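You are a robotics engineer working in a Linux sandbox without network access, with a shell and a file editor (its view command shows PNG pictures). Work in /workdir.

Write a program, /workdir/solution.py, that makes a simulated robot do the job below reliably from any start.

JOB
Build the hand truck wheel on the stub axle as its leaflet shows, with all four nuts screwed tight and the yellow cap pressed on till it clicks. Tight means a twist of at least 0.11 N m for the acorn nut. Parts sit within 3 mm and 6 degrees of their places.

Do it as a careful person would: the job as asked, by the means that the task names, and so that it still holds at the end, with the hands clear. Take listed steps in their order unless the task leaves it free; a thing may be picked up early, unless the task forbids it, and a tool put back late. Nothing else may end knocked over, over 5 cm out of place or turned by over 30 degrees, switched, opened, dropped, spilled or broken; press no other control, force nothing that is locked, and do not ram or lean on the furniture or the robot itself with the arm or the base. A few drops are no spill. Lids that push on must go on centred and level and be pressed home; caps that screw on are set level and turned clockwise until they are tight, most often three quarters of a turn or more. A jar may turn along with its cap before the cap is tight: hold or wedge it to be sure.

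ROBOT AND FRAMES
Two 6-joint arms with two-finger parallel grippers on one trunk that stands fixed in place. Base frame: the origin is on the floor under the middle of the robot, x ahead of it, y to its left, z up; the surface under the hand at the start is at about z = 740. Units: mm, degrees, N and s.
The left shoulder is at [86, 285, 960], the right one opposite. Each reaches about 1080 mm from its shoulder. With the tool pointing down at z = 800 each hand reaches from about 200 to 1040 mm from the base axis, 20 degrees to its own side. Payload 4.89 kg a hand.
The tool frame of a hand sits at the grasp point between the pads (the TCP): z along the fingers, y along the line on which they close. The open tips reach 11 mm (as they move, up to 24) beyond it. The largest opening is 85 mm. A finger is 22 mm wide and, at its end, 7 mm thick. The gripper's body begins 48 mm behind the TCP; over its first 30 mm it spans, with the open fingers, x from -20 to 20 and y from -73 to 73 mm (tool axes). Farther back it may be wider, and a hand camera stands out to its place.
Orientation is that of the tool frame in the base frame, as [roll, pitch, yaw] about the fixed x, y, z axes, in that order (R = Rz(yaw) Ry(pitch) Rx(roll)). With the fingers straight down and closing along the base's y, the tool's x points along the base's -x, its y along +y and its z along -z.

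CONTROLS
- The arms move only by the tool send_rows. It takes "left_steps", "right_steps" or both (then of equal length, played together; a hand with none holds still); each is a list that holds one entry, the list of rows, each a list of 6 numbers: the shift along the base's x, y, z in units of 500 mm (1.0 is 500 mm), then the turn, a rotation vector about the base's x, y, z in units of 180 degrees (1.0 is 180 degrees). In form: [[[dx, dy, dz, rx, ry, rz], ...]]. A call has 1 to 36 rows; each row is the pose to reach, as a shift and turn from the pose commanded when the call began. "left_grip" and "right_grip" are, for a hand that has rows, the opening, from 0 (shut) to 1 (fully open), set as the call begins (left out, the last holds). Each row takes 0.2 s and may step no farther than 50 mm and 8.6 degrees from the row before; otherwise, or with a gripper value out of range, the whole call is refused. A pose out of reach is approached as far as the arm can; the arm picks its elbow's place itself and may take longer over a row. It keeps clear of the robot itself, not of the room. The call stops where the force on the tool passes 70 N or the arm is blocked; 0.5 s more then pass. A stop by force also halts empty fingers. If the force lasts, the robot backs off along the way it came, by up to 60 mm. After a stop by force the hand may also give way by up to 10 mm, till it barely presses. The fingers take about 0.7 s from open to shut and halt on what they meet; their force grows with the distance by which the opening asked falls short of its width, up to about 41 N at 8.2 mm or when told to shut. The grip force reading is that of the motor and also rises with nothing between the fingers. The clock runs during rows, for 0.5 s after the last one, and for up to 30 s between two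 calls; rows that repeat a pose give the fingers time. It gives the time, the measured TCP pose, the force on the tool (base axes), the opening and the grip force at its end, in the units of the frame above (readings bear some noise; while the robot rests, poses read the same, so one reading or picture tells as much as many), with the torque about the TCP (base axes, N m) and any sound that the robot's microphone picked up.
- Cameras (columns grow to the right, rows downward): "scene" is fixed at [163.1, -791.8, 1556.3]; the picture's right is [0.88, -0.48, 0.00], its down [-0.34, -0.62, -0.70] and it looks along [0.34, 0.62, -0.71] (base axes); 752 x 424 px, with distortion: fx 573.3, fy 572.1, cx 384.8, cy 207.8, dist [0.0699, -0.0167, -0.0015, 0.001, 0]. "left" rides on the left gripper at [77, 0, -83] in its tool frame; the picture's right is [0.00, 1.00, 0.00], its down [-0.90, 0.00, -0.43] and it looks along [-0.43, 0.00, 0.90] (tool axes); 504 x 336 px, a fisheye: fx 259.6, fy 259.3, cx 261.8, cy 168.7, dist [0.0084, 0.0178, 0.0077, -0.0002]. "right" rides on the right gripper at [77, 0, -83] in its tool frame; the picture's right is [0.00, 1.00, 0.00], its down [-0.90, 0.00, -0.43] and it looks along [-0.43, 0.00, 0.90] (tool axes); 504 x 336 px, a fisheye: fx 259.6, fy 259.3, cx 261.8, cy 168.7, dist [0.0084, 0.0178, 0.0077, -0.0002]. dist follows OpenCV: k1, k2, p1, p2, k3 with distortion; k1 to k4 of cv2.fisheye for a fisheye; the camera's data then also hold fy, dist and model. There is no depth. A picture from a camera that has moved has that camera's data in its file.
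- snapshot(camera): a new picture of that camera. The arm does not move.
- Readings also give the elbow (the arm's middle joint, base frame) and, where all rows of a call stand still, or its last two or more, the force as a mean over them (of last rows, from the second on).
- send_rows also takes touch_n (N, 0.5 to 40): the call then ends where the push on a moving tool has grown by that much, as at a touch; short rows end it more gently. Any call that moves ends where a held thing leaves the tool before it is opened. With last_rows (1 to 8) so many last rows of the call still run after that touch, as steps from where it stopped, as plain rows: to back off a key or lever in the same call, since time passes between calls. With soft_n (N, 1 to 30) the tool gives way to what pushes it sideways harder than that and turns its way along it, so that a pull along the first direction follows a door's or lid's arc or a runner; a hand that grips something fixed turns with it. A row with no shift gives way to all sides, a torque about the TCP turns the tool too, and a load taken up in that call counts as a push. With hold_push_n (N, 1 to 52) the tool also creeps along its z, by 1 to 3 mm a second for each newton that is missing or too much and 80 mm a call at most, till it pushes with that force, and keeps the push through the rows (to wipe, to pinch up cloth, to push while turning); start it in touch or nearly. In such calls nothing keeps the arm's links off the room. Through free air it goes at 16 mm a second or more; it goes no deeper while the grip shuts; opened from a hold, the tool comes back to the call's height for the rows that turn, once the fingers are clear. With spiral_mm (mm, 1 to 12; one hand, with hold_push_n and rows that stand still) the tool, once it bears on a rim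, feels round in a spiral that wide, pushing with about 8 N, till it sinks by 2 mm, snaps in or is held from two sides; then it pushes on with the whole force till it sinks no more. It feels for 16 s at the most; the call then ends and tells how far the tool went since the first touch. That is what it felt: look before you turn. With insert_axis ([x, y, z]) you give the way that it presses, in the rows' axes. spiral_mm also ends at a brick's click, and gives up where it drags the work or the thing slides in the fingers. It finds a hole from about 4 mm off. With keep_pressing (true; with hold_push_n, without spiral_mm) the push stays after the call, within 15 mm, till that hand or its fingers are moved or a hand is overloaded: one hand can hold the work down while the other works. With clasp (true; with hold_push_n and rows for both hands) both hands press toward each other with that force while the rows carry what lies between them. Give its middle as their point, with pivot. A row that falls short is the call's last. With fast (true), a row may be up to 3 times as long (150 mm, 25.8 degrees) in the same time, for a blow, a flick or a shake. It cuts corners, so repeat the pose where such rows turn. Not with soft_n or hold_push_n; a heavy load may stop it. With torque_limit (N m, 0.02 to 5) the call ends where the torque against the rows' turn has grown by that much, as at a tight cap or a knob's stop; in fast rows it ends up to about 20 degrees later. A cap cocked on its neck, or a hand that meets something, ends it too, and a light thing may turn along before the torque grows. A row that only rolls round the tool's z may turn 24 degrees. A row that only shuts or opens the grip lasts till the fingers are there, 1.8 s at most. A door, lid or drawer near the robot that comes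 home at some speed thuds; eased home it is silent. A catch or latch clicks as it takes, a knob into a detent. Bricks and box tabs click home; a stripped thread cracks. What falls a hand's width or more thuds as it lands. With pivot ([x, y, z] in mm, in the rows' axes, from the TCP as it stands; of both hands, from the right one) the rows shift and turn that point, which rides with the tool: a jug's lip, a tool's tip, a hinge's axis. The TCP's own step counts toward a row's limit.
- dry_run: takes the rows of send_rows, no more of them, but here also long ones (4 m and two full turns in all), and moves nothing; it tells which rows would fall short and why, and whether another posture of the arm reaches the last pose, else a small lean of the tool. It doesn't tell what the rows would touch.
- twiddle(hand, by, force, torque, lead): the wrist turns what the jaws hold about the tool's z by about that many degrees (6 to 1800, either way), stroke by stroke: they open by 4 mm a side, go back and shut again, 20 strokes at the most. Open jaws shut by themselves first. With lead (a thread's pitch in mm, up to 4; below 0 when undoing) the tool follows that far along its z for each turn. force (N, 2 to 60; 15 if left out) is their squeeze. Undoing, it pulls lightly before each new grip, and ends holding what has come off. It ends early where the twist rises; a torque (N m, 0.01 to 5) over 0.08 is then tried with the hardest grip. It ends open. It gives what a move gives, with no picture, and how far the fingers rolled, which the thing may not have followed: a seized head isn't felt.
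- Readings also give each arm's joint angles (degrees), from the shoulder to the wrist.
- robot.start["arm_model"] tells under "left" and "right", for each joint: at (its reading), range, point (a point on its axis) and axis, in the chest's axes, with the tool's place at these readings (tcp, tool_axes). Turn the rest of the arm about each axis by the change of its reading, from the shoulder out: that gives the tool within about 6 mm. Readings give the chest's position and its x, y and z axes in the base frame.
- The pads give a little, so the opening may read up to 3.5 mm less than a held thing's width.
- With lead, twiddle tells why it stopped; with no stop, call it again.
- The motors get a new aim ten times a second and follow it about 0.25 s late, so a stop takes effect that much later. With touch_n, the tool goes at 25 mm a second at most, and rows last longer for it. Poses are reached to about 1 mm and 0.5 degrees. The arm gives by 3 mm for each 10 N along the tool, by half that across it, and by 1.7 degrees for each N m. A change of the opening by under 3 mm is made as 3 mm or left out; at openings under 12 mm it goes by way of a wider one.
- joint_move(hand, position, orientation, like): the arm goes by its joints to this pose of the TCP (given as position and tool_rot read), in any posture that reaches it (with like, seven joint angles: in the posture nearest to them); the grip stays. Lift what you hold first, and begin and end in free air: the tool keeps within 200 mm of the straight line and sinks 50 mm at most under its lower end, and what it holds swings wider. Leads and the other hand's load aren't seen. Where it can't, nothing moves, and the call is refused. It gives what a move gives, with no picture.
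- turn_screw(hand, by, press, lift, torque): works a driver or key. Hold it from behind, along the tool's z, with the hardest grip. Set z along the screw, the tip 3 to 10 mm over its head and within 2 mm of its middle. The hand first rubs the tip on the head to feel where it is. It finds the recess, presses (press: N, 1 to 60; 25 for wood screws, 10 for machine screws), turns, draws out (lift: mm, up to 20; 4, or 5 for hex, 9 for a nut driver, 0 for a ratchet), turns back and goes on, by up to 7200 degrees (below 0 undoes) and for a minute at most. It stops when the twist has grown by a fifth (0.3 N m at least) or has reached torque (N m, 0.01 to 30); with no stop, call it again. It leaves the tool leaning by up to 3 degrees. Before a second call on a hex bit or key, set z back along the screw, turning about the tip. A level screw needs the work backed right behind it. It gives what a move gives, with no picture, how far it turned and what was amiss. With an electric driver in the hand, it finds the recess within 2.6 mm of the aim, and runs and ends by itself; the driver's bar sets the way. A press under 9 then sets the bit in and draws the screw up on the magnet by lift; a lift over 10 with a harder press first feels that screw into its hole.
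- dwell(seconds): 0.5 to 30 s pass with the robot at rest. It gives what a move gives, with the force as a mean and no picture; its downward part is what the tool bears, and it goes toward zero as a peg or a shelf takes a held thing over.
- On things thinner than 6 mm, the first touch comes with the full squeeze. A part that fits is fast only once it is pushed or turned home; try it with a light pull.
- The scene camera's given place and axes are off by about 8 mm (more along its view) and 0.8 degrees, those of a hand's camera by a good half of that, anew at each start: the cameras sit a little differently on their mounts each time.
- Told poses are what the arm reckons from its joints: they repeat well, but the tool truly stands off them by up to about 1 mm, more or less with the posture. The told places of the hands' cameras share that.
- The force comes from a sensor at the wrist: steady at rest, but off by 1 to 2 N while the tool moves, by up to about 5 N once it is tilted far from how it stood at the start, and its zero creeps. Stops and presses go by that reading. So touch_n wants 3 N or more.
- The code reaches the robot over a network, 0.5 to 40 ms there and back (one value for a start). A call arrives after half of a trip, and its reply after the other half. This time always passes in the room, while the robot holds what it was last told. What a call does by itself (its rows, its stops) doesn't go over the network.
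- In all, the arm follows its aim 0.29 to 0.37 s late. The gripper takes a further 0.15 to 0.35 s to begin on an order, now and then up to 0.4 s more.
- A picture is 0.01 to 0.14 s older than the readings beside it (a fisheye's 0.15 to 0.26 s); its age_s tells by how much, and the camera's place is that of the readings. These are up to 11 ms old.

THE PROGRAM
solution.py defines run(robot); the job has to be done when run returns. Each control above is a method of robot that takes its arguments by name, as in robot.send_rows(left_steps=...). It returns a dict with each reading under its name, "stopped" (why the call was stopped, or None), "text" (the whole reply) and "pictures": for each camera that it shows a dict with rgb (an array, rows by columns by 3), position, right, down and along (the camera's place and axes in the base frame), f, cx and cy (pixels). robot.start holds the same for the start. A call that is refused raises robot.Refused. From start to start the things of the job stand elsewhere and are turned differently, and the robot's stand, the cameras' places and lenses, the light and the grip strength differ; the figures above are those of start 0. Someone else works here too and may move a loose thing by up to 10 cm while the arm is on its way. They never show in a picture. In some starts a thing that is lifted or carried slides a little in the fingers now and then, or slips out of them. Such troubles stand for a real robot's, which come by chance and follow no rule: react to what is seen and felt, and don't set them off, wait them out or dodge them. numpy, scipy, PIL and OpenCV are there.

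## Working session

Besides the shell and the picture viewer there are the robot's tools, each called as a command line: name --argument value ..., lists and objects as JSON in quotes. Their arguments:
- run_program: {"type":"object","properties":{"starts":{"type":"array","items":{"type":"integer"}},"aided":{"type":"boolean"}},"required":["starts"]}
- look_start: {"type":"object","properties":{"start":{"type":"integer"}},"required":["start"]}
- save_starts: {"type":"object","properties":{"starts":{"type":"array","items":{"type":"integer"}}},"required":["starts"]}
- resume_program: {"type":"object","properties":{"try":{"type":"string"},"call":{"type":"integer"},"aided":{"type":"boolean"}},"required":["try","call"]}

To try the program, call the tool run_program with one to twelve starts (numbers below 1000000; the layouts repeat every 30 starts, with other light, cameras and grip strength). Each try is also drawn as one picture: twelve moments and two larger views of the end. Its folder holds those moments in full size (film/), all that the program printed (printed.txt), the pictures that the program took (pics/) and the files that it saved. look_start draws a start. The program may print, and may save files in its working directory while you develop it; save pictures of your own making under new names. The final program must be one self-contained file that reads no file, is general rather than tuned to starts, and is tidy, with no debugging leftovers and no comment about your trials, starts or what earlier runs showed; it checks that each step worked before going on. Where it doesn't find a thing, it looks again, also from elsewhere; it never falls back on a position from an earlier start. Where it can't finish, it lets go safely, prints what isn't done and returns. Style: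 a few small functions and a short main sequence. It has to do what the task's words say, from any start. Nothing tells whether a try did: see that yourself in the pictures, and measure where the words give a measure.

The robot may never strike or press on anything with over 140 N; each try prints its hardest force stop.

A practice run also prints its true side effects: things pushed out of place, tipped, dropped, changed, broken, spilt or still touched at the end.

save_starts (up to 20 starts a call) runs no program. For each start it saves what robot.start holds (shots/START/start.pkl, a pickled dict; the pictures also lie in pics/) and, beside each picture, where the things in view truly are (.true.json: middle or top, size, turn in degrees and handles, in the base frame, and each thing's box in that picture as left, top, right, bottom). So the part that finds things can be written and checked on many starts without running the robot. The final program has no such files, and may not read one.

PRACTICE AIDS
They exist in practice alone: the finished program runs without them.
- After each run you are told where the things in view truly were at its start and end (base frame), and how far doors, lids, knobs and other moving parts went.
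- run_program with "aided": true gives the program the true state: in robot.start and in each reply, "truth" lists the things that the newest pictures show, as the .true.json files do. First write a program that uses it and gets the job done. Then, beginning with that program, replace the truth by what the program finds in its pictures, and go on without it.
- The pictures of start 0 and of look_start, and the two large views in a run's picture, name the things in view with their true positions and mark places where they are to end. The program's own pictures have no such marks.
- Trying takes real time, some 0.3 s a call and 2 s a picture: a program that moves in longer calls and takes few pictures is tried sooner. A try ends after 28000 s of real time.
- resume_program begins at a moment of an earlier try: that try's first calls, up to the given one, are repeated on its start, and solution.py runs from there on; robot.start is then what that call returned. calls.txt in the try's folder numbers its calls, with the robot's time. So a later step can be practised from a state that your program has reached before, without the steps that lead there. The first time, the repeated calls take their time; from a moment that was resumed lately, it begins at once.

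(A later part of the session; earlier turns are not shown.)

```bash
cd /workdir && cat src/d_table.py src/e_arm.py
```

```text
# ---------------------------------------------------------------- what stands on the table

def apart(a, b):
    return np.hypot(*np.subtract(a[:2], b[:2]))


@dataclass(eq=False)
class Thing:
    kind: str
    at: np.ndarray
    strength: float = 1.    # how clearly it showed
    pose: tuple = None      # known after a close look

    def overlaps(self, other):
        part, distance = PARTS[self.kind], apart(self.at, other.at)
        return abs(distance - part.wall) < part.radius - part.wall + PARTS[other.kind].radius * .6


class Post(NamedTuple):
    """An obstacle as an upright cylinder; it may be a ring and may hang over the table."""
    x: float
    y: float
    radius: float
    top: float
    hole: float = 0.
    base: float = 0.

    def solids(self, lowest=TABLE):
        """The corners of convex solids that make it up."""
        around, levels = np.arange(0, 360, 30), np.linspace(max(self.base, lowest), self.top, 3)
        return [np.array([(x, y, z) for r in {self.radius, self.hole} for x, y in arc(self.x, self.y, r, r, angles)
                          for z in levels]) for angles in (around[:, None] + (0, 15, 30) if self.hole else [around])]


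def gaps(spheres, posts):
    """How far each sphere (x, y, z, radius) is beside, over and under each post."""
    _, _, radius, top, hole, base = np.transpose(posts)
    distance, z, size = cdist(spheres[:, :2], np.array(posts)[:, :2]), spheres[:, 2:3], spheres[:, 3:]
    beside = np.maximum(distance - radius, np.where(hole, hole - distance, -np.inf))
    return beside - size, z - top - size, base - z - size


def room(spheres, posts):
    return np.max(gaps(spheres, posts), 0).min()


def as_spheres(points, radius=0.):
    return np.pad(np.atleast_2d(points), [(0, 0), (0, 1)], constant_values=radius)


def top_at(posts, point, margin):
    """The height of what stands within margin of the point."""
    return np.array(posts)[gaps(as_spheres(point), posts)[0][0] < margin, 3].max(initial=TABLE)


class Table:
    """The axle's foot, the wheel built so far, the loose things and the other obstacles."""
    REACH = np.array([370., 540.])

    def __init__(self, axle):
        self.axle, self.wheel, self.wheel_yaw = axle, axle, 0.
        self.turned = 0.    # how far the nut in work has been screwed on
        self.things, self.mounted, self.leaflet, self.rests = [], [], [], []

    def stud(self, index):
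        return self.wheel + turn(Z, self.wheel_yaw) @ STUDS[index]

    def site(self, step):
        if step.stud is not None:
            return self.stud(step.stud) + step.seat * Z
        return (self.wheel if step.kind in ('tire', 'rim') else self.axle) + step.seat * Z

    def find_wheel(self, view, hidden=None):
        """Measures by all but a hidden stud how the wheel, which spins freely, stands; False if it can't."""
        def match(bodies, yaw, spans):
            return fit([view], bodies, self.site(HUB), turn(Z, yaw), errors((.6, .6, 0), (0, 0, 3)), spans)

        nuts = [step.stud for step in self.mounted if step.stud is not None]
        bare = [stud for i, stud in enumerate(PARTS['hub'].bodies[1:]) if i not in (*nuts, hidden)]
        bodies = bare + [SCREWED_NUTS[i] for i in nuts]
        foot, R, _, sharpness = max((match(bodies, self.wheel_yaw + change, (6, 3, 2)) for change in range(-40, 41, 5)),
                                    key=lambda result: result[3])
        if sharpness < 1.1:
            return False
        if bare:
            foot, R, *_ = match(bare, heading(R[:, 0]), (4, 3, 2))
        self.wheel, self.wheel_yaw = foot - HUB.seat * Z, heading(R[:, 0])
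        return True

    def find_leaflet(self, view):
        plan = Plan([view], self.axle + 300 * X, (170, 380))
        paper = plan.largest(plan.colours[..., GREY] > .6, 10)
        if len(paper) < 3000:
            raise Trouble('the leaflet is not in sight')
        ends = [paper[(paper[:, 0] + side * .4 * paper[:, 1]).argmin()] for side in (1, -1)]
        along = unit(ends[1] - ends[0])
        self.leaflet = [Post(*(foot + np.cross(along, Z) * depth)[:2], 14, TABLE + min(2 * depth + 10, 270))
                        for foot in np.linspace(ends[0] + 12 * along, ends[1] - 12 * along, 22)
                        for depth in range(12, 190, 22)]

    def is_fixed(self, thing):
        """Whether what looks like a loose nut or washer is the axle, a bolt, a stud or something on them."""
        if thing.kind == 'washer':
            return apart(thing.at, self.axle) < 9.5 and thing.at[2] < TABLE + AXLE_HEIGHT - 6
        tops = [self.axle + bolt + 20 * Z for bolt in BOLTS]
        tops += [self.stud(index) + 98 * Z for index in range(4) if HUB in self.mounted]
        return thing.kind == 'nut' and (apart(thing.at, self.axle) < 13
                                        or any(apart(thing.at, top) < 9.5 and thing.at[2] < top[2] for top in tops))

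    def wheel_posts(self):
        x, y, _ = self.axle
        posts = [Post(x, y, 8, TABLE + AXLE_HEIGHT), Post(x, y, 15, TABLE + 14)]
        posts += [Post(x + dx, y + dy, 8, TABLE + 13) for dx, dy, _ in BOLTS]
        posts += [Post(x + dx, y + dy, 13, TABLE + 8) for dx in range(-40, 41, 20) for dy in range(-60, 61, 20)]
        for step in self.mounted:
            part, (x, y, z) = PARTS[step.kind], self.site(step)
            outline = OUTLINES.get(step.kind, [(part.radius, 0, part.height, 0)])
            posts += [Post(x, y, radius, z + top, hole, z + base) for radius, base, top, hole in outline]
            posts += [Post(*self.stud(index)[:2], 4.5, z + 52, 0, z + 35) for index in range(4) if step is HUB]
        return posts

    def loose_posts(self, sizes=(False, True), without=None):
        return [Post(*t.at[:2], max(part.radius, 12) + 1, TABLE + 54 if part.large else t.at[2] + 13, 49 * (t.kind == 'tire'))
                for t in self.things if (part := PARTS[t.kind]).large in sizes and t is not without]

    def posts(self, without=None):
        """All obstacles, or all but one thing and the loose thing or rest that it lies on."""
        loose = [post for post in self.loose_posts(without=without) + self.rests
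                 if not (without and post.radius > 20 and post.hole <= apart(post, without.at) < post.radius)]
        return np.array(self.wheel_posts() + self.leaflet + loose)

    def supports(self, kind):
        """What a loose part of this kind may lie on."""
        return self.wheel_posts() + self.rests + ([] if PARTS[kind].large else self.loose_posts([True]))

    def admits(self, kind, foot, R):
        """Whether a part may lie like this: it neither floats nor is sunk into the wheel or the leaflet."""
        part = PARTS[kind]
        points = part.points(foot, R)
        under = top_at(self.supports(kind), points.mean(0), part.radius + 6)
        return (TABLE - 6 < lowest(part, foot, R) < under + 8 + 50 * part.large
                and room(as_spheres(points), self.wheel_posts() + self.leaflet) > -4.5)

    def floor(self):
        """The height that clears any loose thing, wherever it may have been put."""
        return TABLE + (68 if self.loose_posts([True]) else 40)

    def add(self, thing):
        """Lists the thing in place of others of its size that were thought to be there."""
        part = PARTS[thing.kind]
        self.things = [thing] + [other for other in self.things if PARTS[other.kind].large != part.large
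                                 or apart(other.at, thing.at) > part.radius * .6 + 10]

    def note(self, views, middle, reach, large):
        """Replaces the large or the small things round middle by those that the views show."""
        middle = np.array([*middle[:2], TABLE + 11])
        hiding = self.wheel_posts() + self.leaflet + ([] if large else self.loose_posts([True]))
        plan = Plan(views, middle, reach + (130 if large else 30), [solid for post in hiding for solid in post.solids()])

        def covered(point):
            cell = np.round((point - plan.points[0, 0])[:2] / plan.CELL).astype(int)
            return (np.all(abs(point - middle)[:2] < reach) and (large or plan.seen[tuple(cell)])
                    and np.all(abs(point - self.axle)[:2] < self.REACH + 60 * large))

        self.things = [t for t in self.things if PARTS[t.kind].large != large or not covered(t.at)]
        found = [Thing(kind, point, strength) for kind, part in PARTS.items() if part.large == large and not part.reverse
                 for strength, point in plan.spots(part) if covered(point)]
        for thing in sorted(found, key=lambda t: -t.strength):
            if not any(other.overlaps(thing) for other in self.things if PARTS[other.kind].large >= large):
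                self.things.append(thing)

    def spots(self, views, kind, middle, reach, least=.18):
        """What may be this kind of part round middle, on the table or on top of something, the clearest first."""
        part, wheel, below = PARTS[kind], self.wheel_posts(), self.supports(kind)
        low, high = min(part.height / 2, part.radius), max(part.height / 2, min(part.radius, 16)) + 9
        found, best = [], []
        for z in np.arange(TABLE + low, top_at(below, middle, reach + part.radius) + high, 6):
            hiding = [solid for post in wheel if post.top > z + 15 or post.radius < 10 and not part.large
                      for solid in post.solids(top_at(wheel, post[:3], -10) if post.radius < 10 else TABLE)]
            plan = Plan(views, np.array([*middle[:2], z]), reach + part.radius * 1.2 + 12, hiding)
            found += [Thing(kind, point, strength) for strength, point in plan.spots(part, least)
                      if apart(point, middle) < reach and z < top_at(below, point, part.radius) + high
                      and (part.large or room(as_spheres(point), wheel) > low - 6)
                      and room(as_spheres(point), self.leaflet) > 5]
        for thing in sorted(found, key=lambda t: -t.strength):
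            if all(np.linalg.norm(thing.at - other.at) > part.radius + 8 for other in best):
                best.append(thing)
        return [thing for thing in best if not self.is_fixed(thing)]

    def free_spots(self, part, near):
        """Points of the table with room round the part and off the wheel's place, the nearest first."""
        grid = [self.axle + (dx, dy, 0) for dx in range(-210, 261, 25) for dy in range(-450, 451, 25)]
        posts = self.posts()
        return sorted((spot for spot in grid if apart(spot, self.axle) > WHEEL_ROOM + 10 + part.radius
                       and (np.hypot(*(posts[:, :2] - spot[:2]).T) - posts[:, 2]).min() > part.radius + 30),
                      key=lambda spot: apart(spot, near))


# ---------------------------------------------------------------- the arms

@dataclass
class Hold:
    """A part's width and pose in the hand."""
    kind: str
    width: float
    foot: np.ndarray
    R: np.ndarray
    feel: float = 0.            # how far above or below their aim the tips may find the floor
    leeway: float = 0.          # how much higher the tips may stay where something is in their way
    next_grip: tuple = (0, 0)   # yaw and lean of the grip that follows if it is put down
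    play: tuple = (-4, 2.5)     # by how much the gap may differ from the width

    def tool_pose(self, foot, R):
        tool = R @ self.R.T
        return foot - tool @ self.foot, tool


def clearance(spheres, others):
    return (cdist(spheres[:, :3], others[:, :3]) - spheres[:, 3:] - others[:, 3]).min()


def hand_spheres(at, tool, gap, hold=None):
    """The fingers, the palm, the camera and what is held as rows of (x, y, z, radius)."""
    slices = finger_slices(gap)
    corners = np.vstack([*slices, *(slices[1:] + slices[:-1]) / 2])
    points = [corners * scale for scale in product((1, .5, 0), (1, -1), (1,))]
    if hold:
        part = PARTS[hold.kind]
        shell = [(x, y, z) for r in (part.radius, part.radius / 2) for z in (0, part.height)
                 for x, y in arc(0, 0, r, r, range(0, 360, 20))]
        points.append(shell @ hold.R.T + hold.foot)
    local = np.vstack([as_spheres(np.vstack(points)), (80, 0, -100, 32), *((0, 0, z, 42) for z in (-105, -145, -185))])
    return np.column_stack([local[:, :3] @ tool.T + at, local[:, 3]])


class Arm:
    """One arm; at and tool are the pose that it was last told to take."""
    ROLL, UPPER_ARM, FOREARM = 168, 425, 392

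    def __init__(self, robot, side):
        self.robot, self.side, self.sign = robot, side, 1 if side == 'right' else -1
        self.base = np.array([60., -420. * self.sign, 960.])
        self.rest = np.array([450., -520. * self.sign, 1100.])
        self.offering = np.array([460., 120. * self.sign, 1220.]), down(45 * self.sign, 100)    # a pose for passing on
        self.other = self.spheres(self.rest, down(), 85) * [1, -1, 1, 1]
        self.reply, self.mount, self.hold, self.heard = robot.start, np.zeros(6), None, ''
        self.at, self.tool = self.measured()
        self.way_out = []       # the poses that lead out from under an overhang

    def read(self, name):
        return np.array(self.reply[f'{self.side}_{name}'], float)

    def measured(self):
        return self.read('position'), Rotation.from_euler('xyz', self.read('tool_rot'), degrees=True).as_matrix()

    def wrist(self, at, z):
        """The three wrist joints' places, the last one first, for a tool that points along z."""
        last = at - 242 * z
        slant = np.degrees(np.arcsin(min(1, 134 / apart(last, self.base))))
        side = turn(Z, heading(last - self.base) - self.sign * slant) @ Y
        middle = last - 100 * unit(np.cross(z, side))
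        return last, middle, middle - self.sign * 134 * side

    def roll(self, at, tool):
        """The last joint's angle."""
        last, middle, _ = self.wrist(at, tool[:, 2])
        return -heading((middle - last) @ tool)

    def limbs(self, at, tool):
        """Spheres along the upper arm, the forearm and the wrist."""
        last, middle, first = self.wrist(at, tool[:, 2])
        length, ahead = np.linalg.norm(first - self.base), unit(first - self.base)
        along = min((length ** 2 + self.UPPER_ARM ** 2 - self.FOREARM ** 2) / (2 * length), self.UPPER_ARM)
        elbow = self.base + along * ahead + (self.UPPER_ARM ** 2 - along ** 2) ** .5 * unit(Z - ahead[2] * ahead)
        points = [*np.linspace(self.base, elbow, 7) + middle - first, *np.linspace(elbow, first, 8), middle, last]
        return np.column_stack([points, [80, *[65] * 7, *[50] * 6, 65, 65, 65]])

    def spheres(self, at, tool, gap, hold=None):
        return np.vstack([hand_spheres(at, tool, gap, hold), self.limbs(at, tool)])

    def reaches(self, at, tool, rise=80):
        """Whether the arm can take this pose, rise from it and open the hand without meeting the robot."""
        stretch = self.wrist(at, tool[:, 2])[2] - self.base
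        if (np.linalg.norm(stretch) < 180 or np.linalg.norm(stretch + rise * Z * (stretch[2] > -40)) > 802
                or abs(self.roll(at, tool)) > self.ROLL):
            return False
        hand, limbs = hand_spheres(at, tool, 85), self.limbs(at, tool)
        return clearance(hand, limbs[:-2]) > 10 and clearance(np.vstack([hand, limbs]), self.other) > 25

    def rows(self, poses):
        """The poses as rows, whose turns go on past half a circle."""
        rows, last = [], np.zeros(3)
        for at, tool in poses:
            spin = turn_between(self.tool, tool)
            last = min(spin, spin - 360 * unit(spin), key=lambda way: np.linalg.norm(way - last))
            rows.append([*((at - self.at) / 500), *(last / 180)])
        return {f'{self.side}_steps': [rows]}

    def play(self, poses, step=45., twist=8.3, grip=None, **options):
        """Goes through the poses in rows of at most step and twist; False if it was stopped."""
        rows, (at, tool) = [], (self.at, self.tool)
        for next_at, next_tool in poses:
            spin = turn_between(tool, next_tool)
            count = int(max(np.linalg.norm(next_at - at) / step, np.linalg.norm(spin) / twist) - .001) + 1
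            rows += [(at + (next_at - at) * t, turn(spin, t) @ tool) for t in np.arange(1, count + 1) / count]
            at, tool = next_at, next_tool
        if grip is not None:
            options[f'{self.side}_grip'] = grip / 85
        for first in range(0, len(rows), 36):
            batch = rows[first:first + 36]
            self.reply = self.robot.send_rows(**self.rows(batch), **options)
            self.heard += str(self.reply.get('heard') or '')
            short = self.reply['stopped'] or 'out of reach' in self.reply['text']
            if 'touch_n' in options and 'changed by' in (self.reply['stopped'] or ''):
                way = unit(batch[-1][0] - self.at)
                self.at = self.at + way * ((self.read('position') - self.at) @ way)
            else:
                self.at, self.tool = self.measured() if short or 'hold_push_n' in options else batch[-1]
            self.check_hold()
            if short:
                return False
        return True

    def check_hold(self):
        if self.hold and ('left the tool' in (self.reply['stopped'] or '')
                          or self.read('finger_gap') < self.hold.width * .7):
            lost, self.hold = Thing(self.hold.kind, self.at + self.tool @ self.hold.foot), None
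            raise Dropped(f'the {lost.kind} slipped out of the fingers', lost)

    def move(self, poses, **options):
        """Plays poses in free air."""
        if not self.play(poses, **options):
            raise Trouble(f'the {self.side} arm did not get through')
        at, tool = self.measured()
        if np.linalg.norm(at - self.at) > 2.5:      # it had given way to a push
            self.at, self.tool = at, tool
            self.play(poses[-1:])
        else:
            self.at, self.tool = (self.at + at) / 2, turn(turn_between(self.tool, tool), .5) @ self.tool

    def way(self, corner, at, tool, count):
        """Poses by way of a corner to a pose, such that the last joint keeps within its range."""
        stops, poses = np.array([self.at, corner, at]), []
        gone = np.cumsum([0, *np.linalg.norm(np.diff(stops, axis=0), axis=1) + 1e-6])
        rolls = np.linspace(self.roll(self.at, self.tool), self.roll(at, tool), count)
        for t, roll in zip(np.linspace(0, 1, count), rolls):
            point = np.array([np.interp(t * gone[-1], gone, values) for values in stops.T])
            z = unit(self.tool[:, 2] * (1 - t) + tool[:, 2] * t)
            last, middle, _ = self.wrist(point, z)
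            x = turn(z, roll) @ unit(middle - last)
            poses.append((point, np.column_stack([x, np.cross(z, x), z])))
        return poses

    def route(self, corner, at, tool, gap, posts, floor, step, twist):
        """That way, raised over the floor and the posts, and what it costs."""
        rough = self.way(corner, at, tool, 9)
        rows = max(max(np.linalg.norm(q - p) / step, np.linalg.norm(turn_between(R, S)) / twist)
                   for (p, R), (q, S) in zip(rough, rough[1:]))
        way, heights = self.way(corner, at, tool, int(rows * 8.4) + 2), []
        ends = np.vstack([self.spheres(*pose, gap, self.hold) for pose in (way[0], way[-1])])
        margin = np.where(posts[:, 3] > TABLE + 120, np.minimum(np.max(gaps(ends, posts), 0).min(0) - 4, 25), 25)
        for point, R in way:
            spheres = self.spheres(point, R, gap, self.hold)
            beside, over, _ = gaps(spheres, posts)
            heights.append(point[2] + max((15 - over[beside < margin]).max(initial=0),
                                          floor - (spheres[:, 2] - spheres[:, 3]).min()))
        poses = [(np.array([*point[:2], max(heights[max(i - 1, 0):i + 2])]), R) for i, (point, R) in enumerate(way)]
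        length = np.linalg.norm(np.diff([self.at, *(point for point, _ in poses), at], axis=0), axis=1).sum()
        return length + 1000 * sum(not self.reaches(*pose, rise=0) for pose in poses), poses

    def travel(self, at, tool, posts=np.zeros((0, 6)), floor=TABLE, grip=None, hover=0 * Z):
        """Goes up, across and down to hover by a pose, straight or round a corner on the robot's side."""
        if self.way_out:
            self.move(self.way_out)
            self.way_out = []
        pace = dict(step=35, twist=8.3) if self.hold else dict(step=50, twist=20)
        near, far = sorted([self.at, over := at + hover], key=lambda point: point[0])
        gap = max(self.read('finger_gap'), grip or 0)
        _, poses = min((self.route(corner, over, tool, gap, posts, floor, **pace)
                        for corner in (near, np.array([near[0], *far[1:]]))), key=lambda route: route[0])
        trial = [*poses[::len(poses) // 32 + 1], poses[-1], (at, tool)]
        if 'every row is in reach' not in self.robot.dry_run(**self.rows(trial))['text']:
            raise Unreachable(f'the {self.side} arm cannot get there')
        if grip is not None and poses[0][0][2] > self.at[2] + 5:
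            self.move(poses[:1])
        self.move([poses[0], *poses, poses[-1], (over, tool)], grip=grip, fast=not self.hold, **pace)

    def spin(self, degrees, twist=23.5, **options):
        """Rolls the hand; clockwise, seen from behind it, counts as more."""
        angles = np.linspace(0, degrees, int(abs(degrees) / twist) + 2)[1:]
        return self.play([(self.at, self.tool @ turn(Z, angle)) for angle in angles], twist=24, **options)

    def grip(self, opening):
        self.play([(self.at, self.tool)], grip=opening)
        return self.read('finger_gap')

    def lower(self, depth, touch, careful=(), way=-Z):
        """Goes down until a touch, gently near the careful depths and the end; returns how far it got."""
        start, levels = self.at, [0.]
        while levels[-1] < depth:
            gently = any(abs(levels[-1] + 3 - level) < 6 for level in (*careful, depth))
            levels.append(min(levels[-1] + (2 if gently else 5), depth))
        self.play([(start + level * way, self.tool) for level in levels[1:] or levels], touch_n=touch)
        return (self.read('position') - start) @ way

    def close_on(self, hold, hover):
        """Comes in from where the hand hovers and takes that hold."""
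        depth, way, opening, aim = np.linalg.norm(hover), -unit(hover), self.read('finger_gap'), self.at - hover
        self.way_out = [(self.at, self.tool)] if hover[:2].any() else []
        if self.lower(depth + hold.feel, 6, way=way) < depth - 4 - hold.feel:
            raise Trouble(f'the fingers met something over the {hold.kind}')
        gap = self.grip(0)
        if not hold.play[0] < gap - hold.width < hold.play[1]:
            self.grip(opening)
            raise Trouble(f'the fingers missed the {hold.kind}')
        hold.foot += (aim - self.read('position')) @ way * way @ self.tool
        self.hold, hold.width = hold, min(hold.width, gap + 2)

    def look(self):
        picture = self.robot.snapshot(camera=self.side)['pictures'][self.side]
        return View(picture, self.mount, *self.measured(), self.read('finger_gap'))
```

```bash
cd /workdir && cat src/f_cell.py
```

```text
# ---------------------------------------------------------------- finding and fetching parts

def grip_at(kind, foot, frame, lean, height, shift=0., floor=TABLE - 1.2, width=None, **traits):
    """(tool point, tool, hold) for fingers that close along the frame's y and lean from its z, the
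    low corner of their tips at a height over the foot and not under the floor."""
    part, tool = PARTS[kind], frame @ down(0, lean)
    width = width or part.width
    ahead = 8 * np.sign(lean) if kind == 'washer' else np.clip(lean / 6, -5, 5)
    tip = foot + frame @ [ahead + shift, part.wall, height + 11 * abs(np.sin(np.radians(lean)))]
    tip[2] = max(tip[2], floor + 11 * abs(tool[2, 0]))
    at = tip - tool[:, 2] * tip_reach(width)
    return at, tool, Hold(kind, width, (foot - at) @ tool, tool.T @ frame, **traits)


def slants(cramped):
    """The leans and shifts of the fingers that are worth trying."""
    return [*product((0, -15, 15, -30, 30), (0, -5, 5) if cramped else (0,)), (-45, 0), (-60, -2)]


def grips(kind, foot, R, cramped):
    """Ways to grip a part as (detour, tool point, tool, hold); no detour means straight along its axis."""
    part, floor = PARTS[kind], lowest(PARTS[kind], foot, R)
    if tilt(R) < 60:
        spins = range(0, 360, 90 if part.studs else 60 if kind == 'nut' else 15)
        if tilt(R) > 8 and not part.studs:
            spins = heading(R[2]), heading(R[2]) + 180
        for spin, (lean, shift) in product(spins, slants(cramped)):
            height = min(part.tips, 1.5) if lean and not part.large else part.tips
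            yield abs(lean) / 2 + abs(shift), *grip_at(kind, foot, R @ turn(Z, spin), lean, height, shift,
                                                       leeway=max(.6 * part.height - height, 0))
    elif tilt(R) < 110:     # from its side it is stood up
        ends = [(foot, R), (foot + R[:, 2] * part.height, R @ turn(X, 180))][:1 + part.two_sided]
        for (end, frame), lean in product(ends, (-65, -55)):
            yield 1, *grip_at(kind, end, frame @ turn(Z, heading(frame[2])), lean, 2.5, floor=floor + 1.5, feel=2.5)
    elif tilt(R) > 160 and not part.large:      # from its head it is first laid on its side
        for frame in (turn(Z, yaw) @ turn(Y, -90) for yaw in range(0, 360, 30)):
            side = foot + R[:, 2] * part.height / 2 - frame[:, 2] * part.radius
            yield 1, *grip_at(kind, side, frame, -65, 2.5, floor=floor + 1.5, feel=2.5, play=(-4, 5.5), leeway=5,
                              next_grip=(0, 25))
    if 60 <= tilt(R) <= 160 or cramped and tilt(R) > 8:
        yield from rough_grips(kind, foot, R, cramped)


def rough_grips(kind, foot, R, cramped):
    """Grips that only serve to take the part as it lies to where there is more room."""
    part = PARTS[kind]
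    middle, floor = foot + R[:, 2] * part.height / 2, lowest(part, foot, R)
    for spin, (lean, shift) in product(range(0, 360, 30 if cramped else 90), slants(cramped)):
        frame = turn(Z, heading(-R[:, 2]) + spin)
        along = abs(frame[:, 1] @ R[:, 2])
        width = along * part.height + abs(1 - along ** 2) ** .5 * part.width
        yield 60 + 30 * along + 20 * (spin % 90 > 0) + abs(shift), *grip_at(
            kind, np.array([*middle[:2], floor]), frame, lean, 4.5, shift, width=width, next_grip=(-spin, 25),
            feel=5.5, leeway=1.4 * (middle[2] - floor) - 4, play=(.7 * min(part.width, part.height) - width, 5.5))


def approach(at, tool, widths, posts):
    """How far the hand has to rise to stay clear of the posts as it shuts, and from where it comes in."""
    hand = np.vstack([hand_spheres(at, tool, width) for width in widths])
    beside, over, under = gaps(hand, posts)
    rise = -over[(beside < 1) & (under <= 0)].min(initial=0)
    if not np.any((beside < 3) & (under > 0)):
        return rise, 25 * Z
    blocked = any(room(hand + as_spheres(rise * Z - back * tool[:, 2]), posts) < 0 for back in (5, 20, 35))
    return np.inf if blocked else rise, -70 * tool[:, 2]


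def cheapest(options):
    """The options whose first item, the cost, is finite, the cheapest first."""
    return sorted((option for option in options if option[0] < np.inf), key=lambda option: option[0])


class Cell:
    """The two arms at the table; one works while the other rests."""

    def __init__(self, robot):
        self.arms = self.right, self.left = Arm(robot, 'right'), Arm(robot, 'left')
        self.busy, self.table = self.right, None
        self.last, self.lost = None, False      # the part that last left the hand; whether it has to be looked for
        self.setbacks, self.random = 0, np.random.default_rng(0)
        self.misses = []        # where grips have failed since the last one that worked
        self.troubles = Trouble, robot.Refused

    def go(self, arm, at, tool, grip=None, hover=0 * Z):
        around = (self.table.posts(), self.table.floor()) if self.table else ()
        for other in self.arms:
            if other is not arm and np.linalg.norm(other.at - other.rest) > 20:
                other.travel(other.rest, down(), *around)
        self.busy = arm
        arm.travel(at, tool, *around, grip=grip, hover=hover)

    def effort(self, arm, at, tool, gap, posts, least_room=-8):
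        """What speaks against a pose. After setbacks chance has a say, so that other poses get tried."""
        if not arm.reaches(at, tool):
            return np.inf
        spheres = arm.spheres(at, tool, gap)
        free, over_table = room(spheres, posts), spheres[:, 2] - spheres[:, 3] - TABLE
        if free < least_room or np.any(over_table < np.where(spheres[:, 3], 8, -2)):
            return np.inf
        return (180 - tilt(tool) + 5 * max(15 - free, 0) + 15 * (arm is not self.busy)
                + abs(arm.roll(at, tool) - arm.roll(arm.at, arm.tool)) / 20
                + self.random.uniform(0, 10 * min(self.setbacks, 4)))

    def find_stand(self):
        for at in ([540, -130, 1060], [620, -330, 1060], [620, 100, 1060]):
            self.go(self.right, np.array(at, float), down(), 85)
            plan = Plan([self.right.look()], np.array([650, at[1], TABLE + 8]), (250, 330))
            plate = cv2.blur(plan.colours[..., BLUE], (int(140 / plan.CELL) + 1, int(100 / plan.CELL) + 1))
            if plate.max() > .6:
                return plan.points[plate > plate.max() - .02].mean(0) - 8 * Z
        raise Trouble('the stub axle is not in sight')

    def calibrate(self, arm, doubt):
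        """Fits the stand and the camera's mount to views from all round; returns the axle's foot."""
        aim, views, poses = self.table.axle + 8 * Z, [], []
        for yaw in range(-160, 180, 60):
            tools = [down(yaw, lean) for lean in (0, 20, -20)]
            options = [(aim - tool @ [-30, 0, 142], tool) for tool in tools]
            poses += cheapest((self.effort(arm, *pose, 85, self.table.posts()), *pose) for pose in options)[:1]
        for _, at, tool in sorted(poses, key=lambda pose: arm.roll(*pose[1:])):
            with suppress(Unreachable):
                self.go(arm, at, tool, 85)
                views.append(arm.look())
        arm.mount[:] = 0
        freedom = np.diag([doubt, doubt, 0, 0, 0, 1, 4, 4, 4, .5, .5, .5])
        foot, _, _, sharpness = fit(views, STAND, self.table.axle, np.eye(3), freedom, (20, 12, 8, 5, 3, 3, 2, 2))
        if sharpness < 1.35:
            raise Trouble('the stub axle does not show clearly')
        return foot

    def overview(self):
        views = []
        for (arm, dy), (dx, lean) in product([(self.left, 330), (self.right, -330), (self.right, 0)], [(-72, -12), (90, 10)]):
            shift = self.random.uniform(-40, 40) * (self.setbacks > 0)
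            with suppress(Unreachable):
                self.go(arm, self.table.axle + [dx, dy + shift, 300], down(shift / 2, lean), 85)
                views.append(arm.look())
        return views

    def list_things(self, views):
        for large in (True, False):
            self.table.note(views, self.table.axle, self.table.REACH, large)

    def survey(self):
        """Finds the axle, the leaflet and the parts."""
        table = self.table = Table(self.find_stand())
        views = self.overview()
        table.find_leaflet(views[-1])
        table.axle = table.wheel = self.calibrate(self.right, 6)
        self.calibrate(self.left, .5)
        table.find_leaflet(views[-1])
        self.list_things(views)
        table.rests = [Post(*thing.at[:2], 25, TABLE + 14) for thing in table.things if thing.kind == 'washer']
        return True

    def look_at(self, point, distance):
        """Two views of the point, a quarter turn apart."""
        options, posts = [], self.table.posts()

        def cost_of(arm, at, tool):
            sight = as_spheres(np.linspace(point, at + tool @ CAMERA, 16)[1:], 3)
            return self.effort(arm, at, tool, 85, posts) + 100 * (room(sight, posts[posts[:, 2] > 30]) < 0)

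        for arm, yaw, lean, away, quarter in product(self.arms, range(0, 360, 45), (0, -20, 20, -40, 40),
                                                     (distance, distance + 50), (90, -90)):
            tool = down(yaw, lean)
            at, other = point - away * tool[:, 2], tool @ turn(Z, quarter)
            if arm.reaches(at, tool) and abs(arm.roll(at, tool) + quarter) < arm.ROLL:
                cost = cost_of(arm, at, tool) + cost_of(arm, at, other)
                options.append((cost + 40 * (arm is self.left) + away, arm, at, tool, quarter))
        for _, arm, at, tool, quarter in cheapest(options)[:30]:
            with suppress(Unreachable):
                self.go(arm, at, tool, 85)
                first = arm.look()
                arm.spin(quarter)
                return [first, arm.look()]
        raise Trouble('there is no room to look at a part')

    def examine(self, thing, kind):
        """Looks closely at a listed thing and its neighbours; returns it if it is of this kind or a twin."""
        part = PARTS[kind]
        views = self.look_at(thing.at, 62 + .9 * part.radius)
        self.table.things.remove(thing)
        if part.large:
            self.table.note(views, thing.at, 160, True)
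        self.table.note(views, thing.at, 120, False)
        guesses = [guess for twin in twins(kind)
                   for guess in self.table.spots(views, twin, thing.at, 25 + part.radius / 3, .1)[:2]]
        if all(np.linalg.norm(guess.at - thing.at) > 10 for guess in guesses if guess.kind == kind):
            guesses.append(Thing(kind, thing.at))
        if result := recognise(views, guesses, self.table.admits, self.setbacks):
            kind, foot, R = result
            found = Thing(kind, foot + R[:, 2] * PARTS[kind].height / 2, pose=(foot, R))
            if not self.table.is_fixed(found):
                self.table.add(found)
                return found

    def search(self, kind, point):
        """Lists what may be this kind of part round the point and below, on the table or on top of something."""
        views = self.look_at(np.array([*point[:2], min(point[2], TABLE + 40)]), 150)
        self.table.note(views, point, 200, PARTS[kind].large)
        known = [thing.at for thing in self.table.things if thing.kind in twins(kind)]
        self.table.things += [spot for spot in self.table.spots(views, kind, point, 130)
                              if spot.at[2] < point[2] + 40 and all(apart(spot.at, at) > 20 for at in known)][:3]

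    def search_all(self, kind):
        """Lists anew what is on the table, on the wheel and under it."""
        self.misses = []
        self.list_things(self.overview())
        under = [turn(Z, angle + 35 * self.setbacks) @ [85, 0, 8] for angle in range(0, 360, 90)]
        for offset in [*under, 100 * Z] if HUB in self.table.mounted and self.setbacks else []:
            with suppress(Trouble):
                self.search(kind, self.table.axle + offset)

    def look_for_lost(self):
        if self.lost:
            self.lost = False
            self.search(self.last.kind, self.last.at)

    def doubt(self, thing, kind):
        """What speaks against looking at the thing for this kind; other colours count after setbacks only."""
        if thing.kind in twins(kind):
            in_the_way = np.interp(apart(thing.at, self.table.axle), [60, 110, WHEEL_ROOM, 200], [1.2, .3, .3, 0])
            return (apart(thing.at, self.busy.at) / 2000 + .3 * (thing.kind != kind) - in_the_way
                    - min(thing.strength, .75))
        alike = PARTS[thing.kind].large == PARTS[kind].large
        return self.random.uniform(1, 2) - thing.strength if alike and self.setbacks > 1 else np.inf

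    def find(self, kind):
        """A loose part of this kind, with its pose."""
        self.look_for_lost()
        tried = [self.table.site(step) + PARTS[step.kind].height / 2 * Z for step in self.table.mounted
                 if step.kind in twins(kind)]
        tried += [at for at in self.misses if sum(apart(at, other) < 20 for other in self.misses) > 3]
        for _ in range(8):
            likely = cheapest((self.doubt(thing, kind), thing) for thing in self.table.things
                              if all(np.linalg.norm(thing.at - at) > 20 for at in tried))
            if not likely:
                break
            tried.append(likely[0][1].at)
            found = self.examine(likely[0][1], kind)
            if found and kind in (found.kind, PARTS[found.kind].reverse):
                return found
        self.search_all(kind)
        raise Trouble(f'no {kind} found')

    def places(self, arm, hold, near):
        """Tool poses that set the held part on a free spot where the right hand gets at it well."""
        part, posts = PARTS[hold.kind], self.table.posts()
        spots = [spot for spot in self.table.free_spots(part, near) if 380 < apart(spot, self.right.base) < 840]
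        for first in range(0, len(spots), 12):
            options = []
            for spot, yaw in product(spots[first:first + 12], range(0, 360, 30)):
                at, tool = hold.tool_pose(spot, turn(Z, yaw))
                if (cost := self.effort(arm, at + 5 * Z, tool, hold.width + 14, posts, 8)) < np.inf:
                    again = grip_at(hold.kind, spot, turn(Z, yaw + hold.next_grip[0]), hold.next_grip[1], max(part.tips, 2))
                    cost += self.effort(self.right, *again[:2], part.width + 40, posts)
                    options.append((cost + apart(spot, near) / 10, at, tool))
            yield from (option[1:] for option in cheapest(options)[:4])

    def reach_for(self, thing, aside):
        """Brings an open hand to the best grip: (arm, where it hovers, hold, whether that hold serves for mounting)."""
        table, part, options = self.table, PARTS[thing.kind], []
        posts, wheel = table.posts(without=thing), np.array(table.wheel_posts())
        cramped = not part.large and (self.setbacks > 1 or apart(thing.at, table.axle) < 130)
        for (detour, at, tool, hold), spare in product(grips(thing.kind, *thing.pose, cramped), (19, 11, 6)[:2 + cramped]):
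            opening = hold.width + spare + 6 * bool(part.wall)
            rise, hover = approach(at, tool, (opening, hold.width), wheel)
            for arm in self.arms if rise < hold.leeway + 1 else ():
                ready = arm is self.right and not detour and not aside and rise < 3
                cost = self.effort(arm, at + rise * Z, tool, opening, posts) + 50 * (not ready) + detour - spare
                options.append((cost + 12 * rise, arm, at, rise, tool, hold, opening, hover, ready))
        for _, arm, at, rise, tool, hold, opening, hover, ready in cheapest(options)[:30]:
            if ready or next(self.places(arm, hold, thing.at), None):
                with suppress(Unreachable):
                    self.go(arm, at + rise * Z, tool, opening, hover)
                    hold.foot, hold.feel = hold.foot - rise * tool[2], max(hold.feel, min(rise, 5))
                    return arm, hover, hold, ready
        raise Trouble(f'there is no way to grip the {thing.kind}')

    def take(self, thing, aside=False):
        """Picks the thing up. True if the right hand now holds it ready to be mounted; otherwise it
        has been put on a free spot, upright if that could be done."""
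        thing.strength, reverse = 0., PARTS[thing.kind].reverse
        self.misses.append(thing.at)
        arm, hover, hold, ready = self.reach_for(thing, aside or reverse)
        arm.close_on(hold, hover)
        self.table.things.remove(thing)
        self.misses = []
        if not ready:
            self.put_down(self.hand_over(arm, reverse) if reverse else arm)
        return ready

    def hand_over(self, giver, kind):
        """Turns the held part over by passing it to the other hand; returns that arm."""
        taker, held, part = self.arms[giver is self.right], giver.hold, PARTS[kind]
        self.go(giver, *giver.offering)
        at, tool = giver.measured()
        foot, R = at + tool @ (held.foot + held.R[:, 2] * part.height), tool @ held.R @ turn(X, 180)
        at, tool, hold = min((grip_at(kind, foot, R @ turn(Z, quarter), 0, part.tips, feel=3) for quarter in QUARTERS),
                             key=lambda grip: abs(taker.roll(*grip[:2])))
        taker.travel(at, tool, self.table.posts(), grip=hold.width + 19, hover=-50 * tool[:, 2])
        taker.close_on(hold, -50 * tool[:, 2])
        self.busy, taker.way_out, giver.hold = taker, [], None
        giver.way_out = [(giver.at - 70 * giver.tool[:, 2], giver.tool)]
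        giver.grip(held.width + 19)
        return taker

    def put_down(self, arm):
        for at, tool in self.places(arm, arm.hold, arm.at):
            with suppress(Unreachable):
                self.go(arm, at, tool, hover=14 * Z)
                return self.let_go(arm, 16)
        raise Trouble(f'there is no room for the {arm.hold.kind}')

    def let_go(self, arm, depth):
        """Lowers what the hand holds until it rests, and opens the fingers."""
        arm.lower(depth, 4)
        hold, arm.hold, part = arm.hold, None, PARTS[arm.hold.kind]
        arm.grip(hold.width + 14)
        self.last = Thing(hold.kind, arm.at + arm.tool @ (hold.foot + hold.R[:, 2] * part.height / 2))
        self.table.add(self.last)

    def recover(self, trouble):
        """Empties the hand after a setback."""
        print(trouble.args[0])
        self.setbacks, arm = self.setbacks + 1, self.busy
        if isinstance(trouble, Dropped):
            self.last, self.lost = trouble.args[1], True
            arm.grip(PARTS[self.last.kind].width + 10)
        try:
            if arm.hold and self.setbacks % 4:
                self.put_down(arm)
            elif arm.hold:
                self.let_go(arm, 170)
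        except self.troubles as further:
            self.recover(further)

    def persist(self, action, *arguments, attempts=30):
        """Repeats the action until it reports success; False if it never does."""
        self.setbacks = 0
        for _ in range(attempts):
            try:
                if action(*arguments):
                    return True
            except self.troubles as trouble:
                self.recover(trouble)
        return False
```

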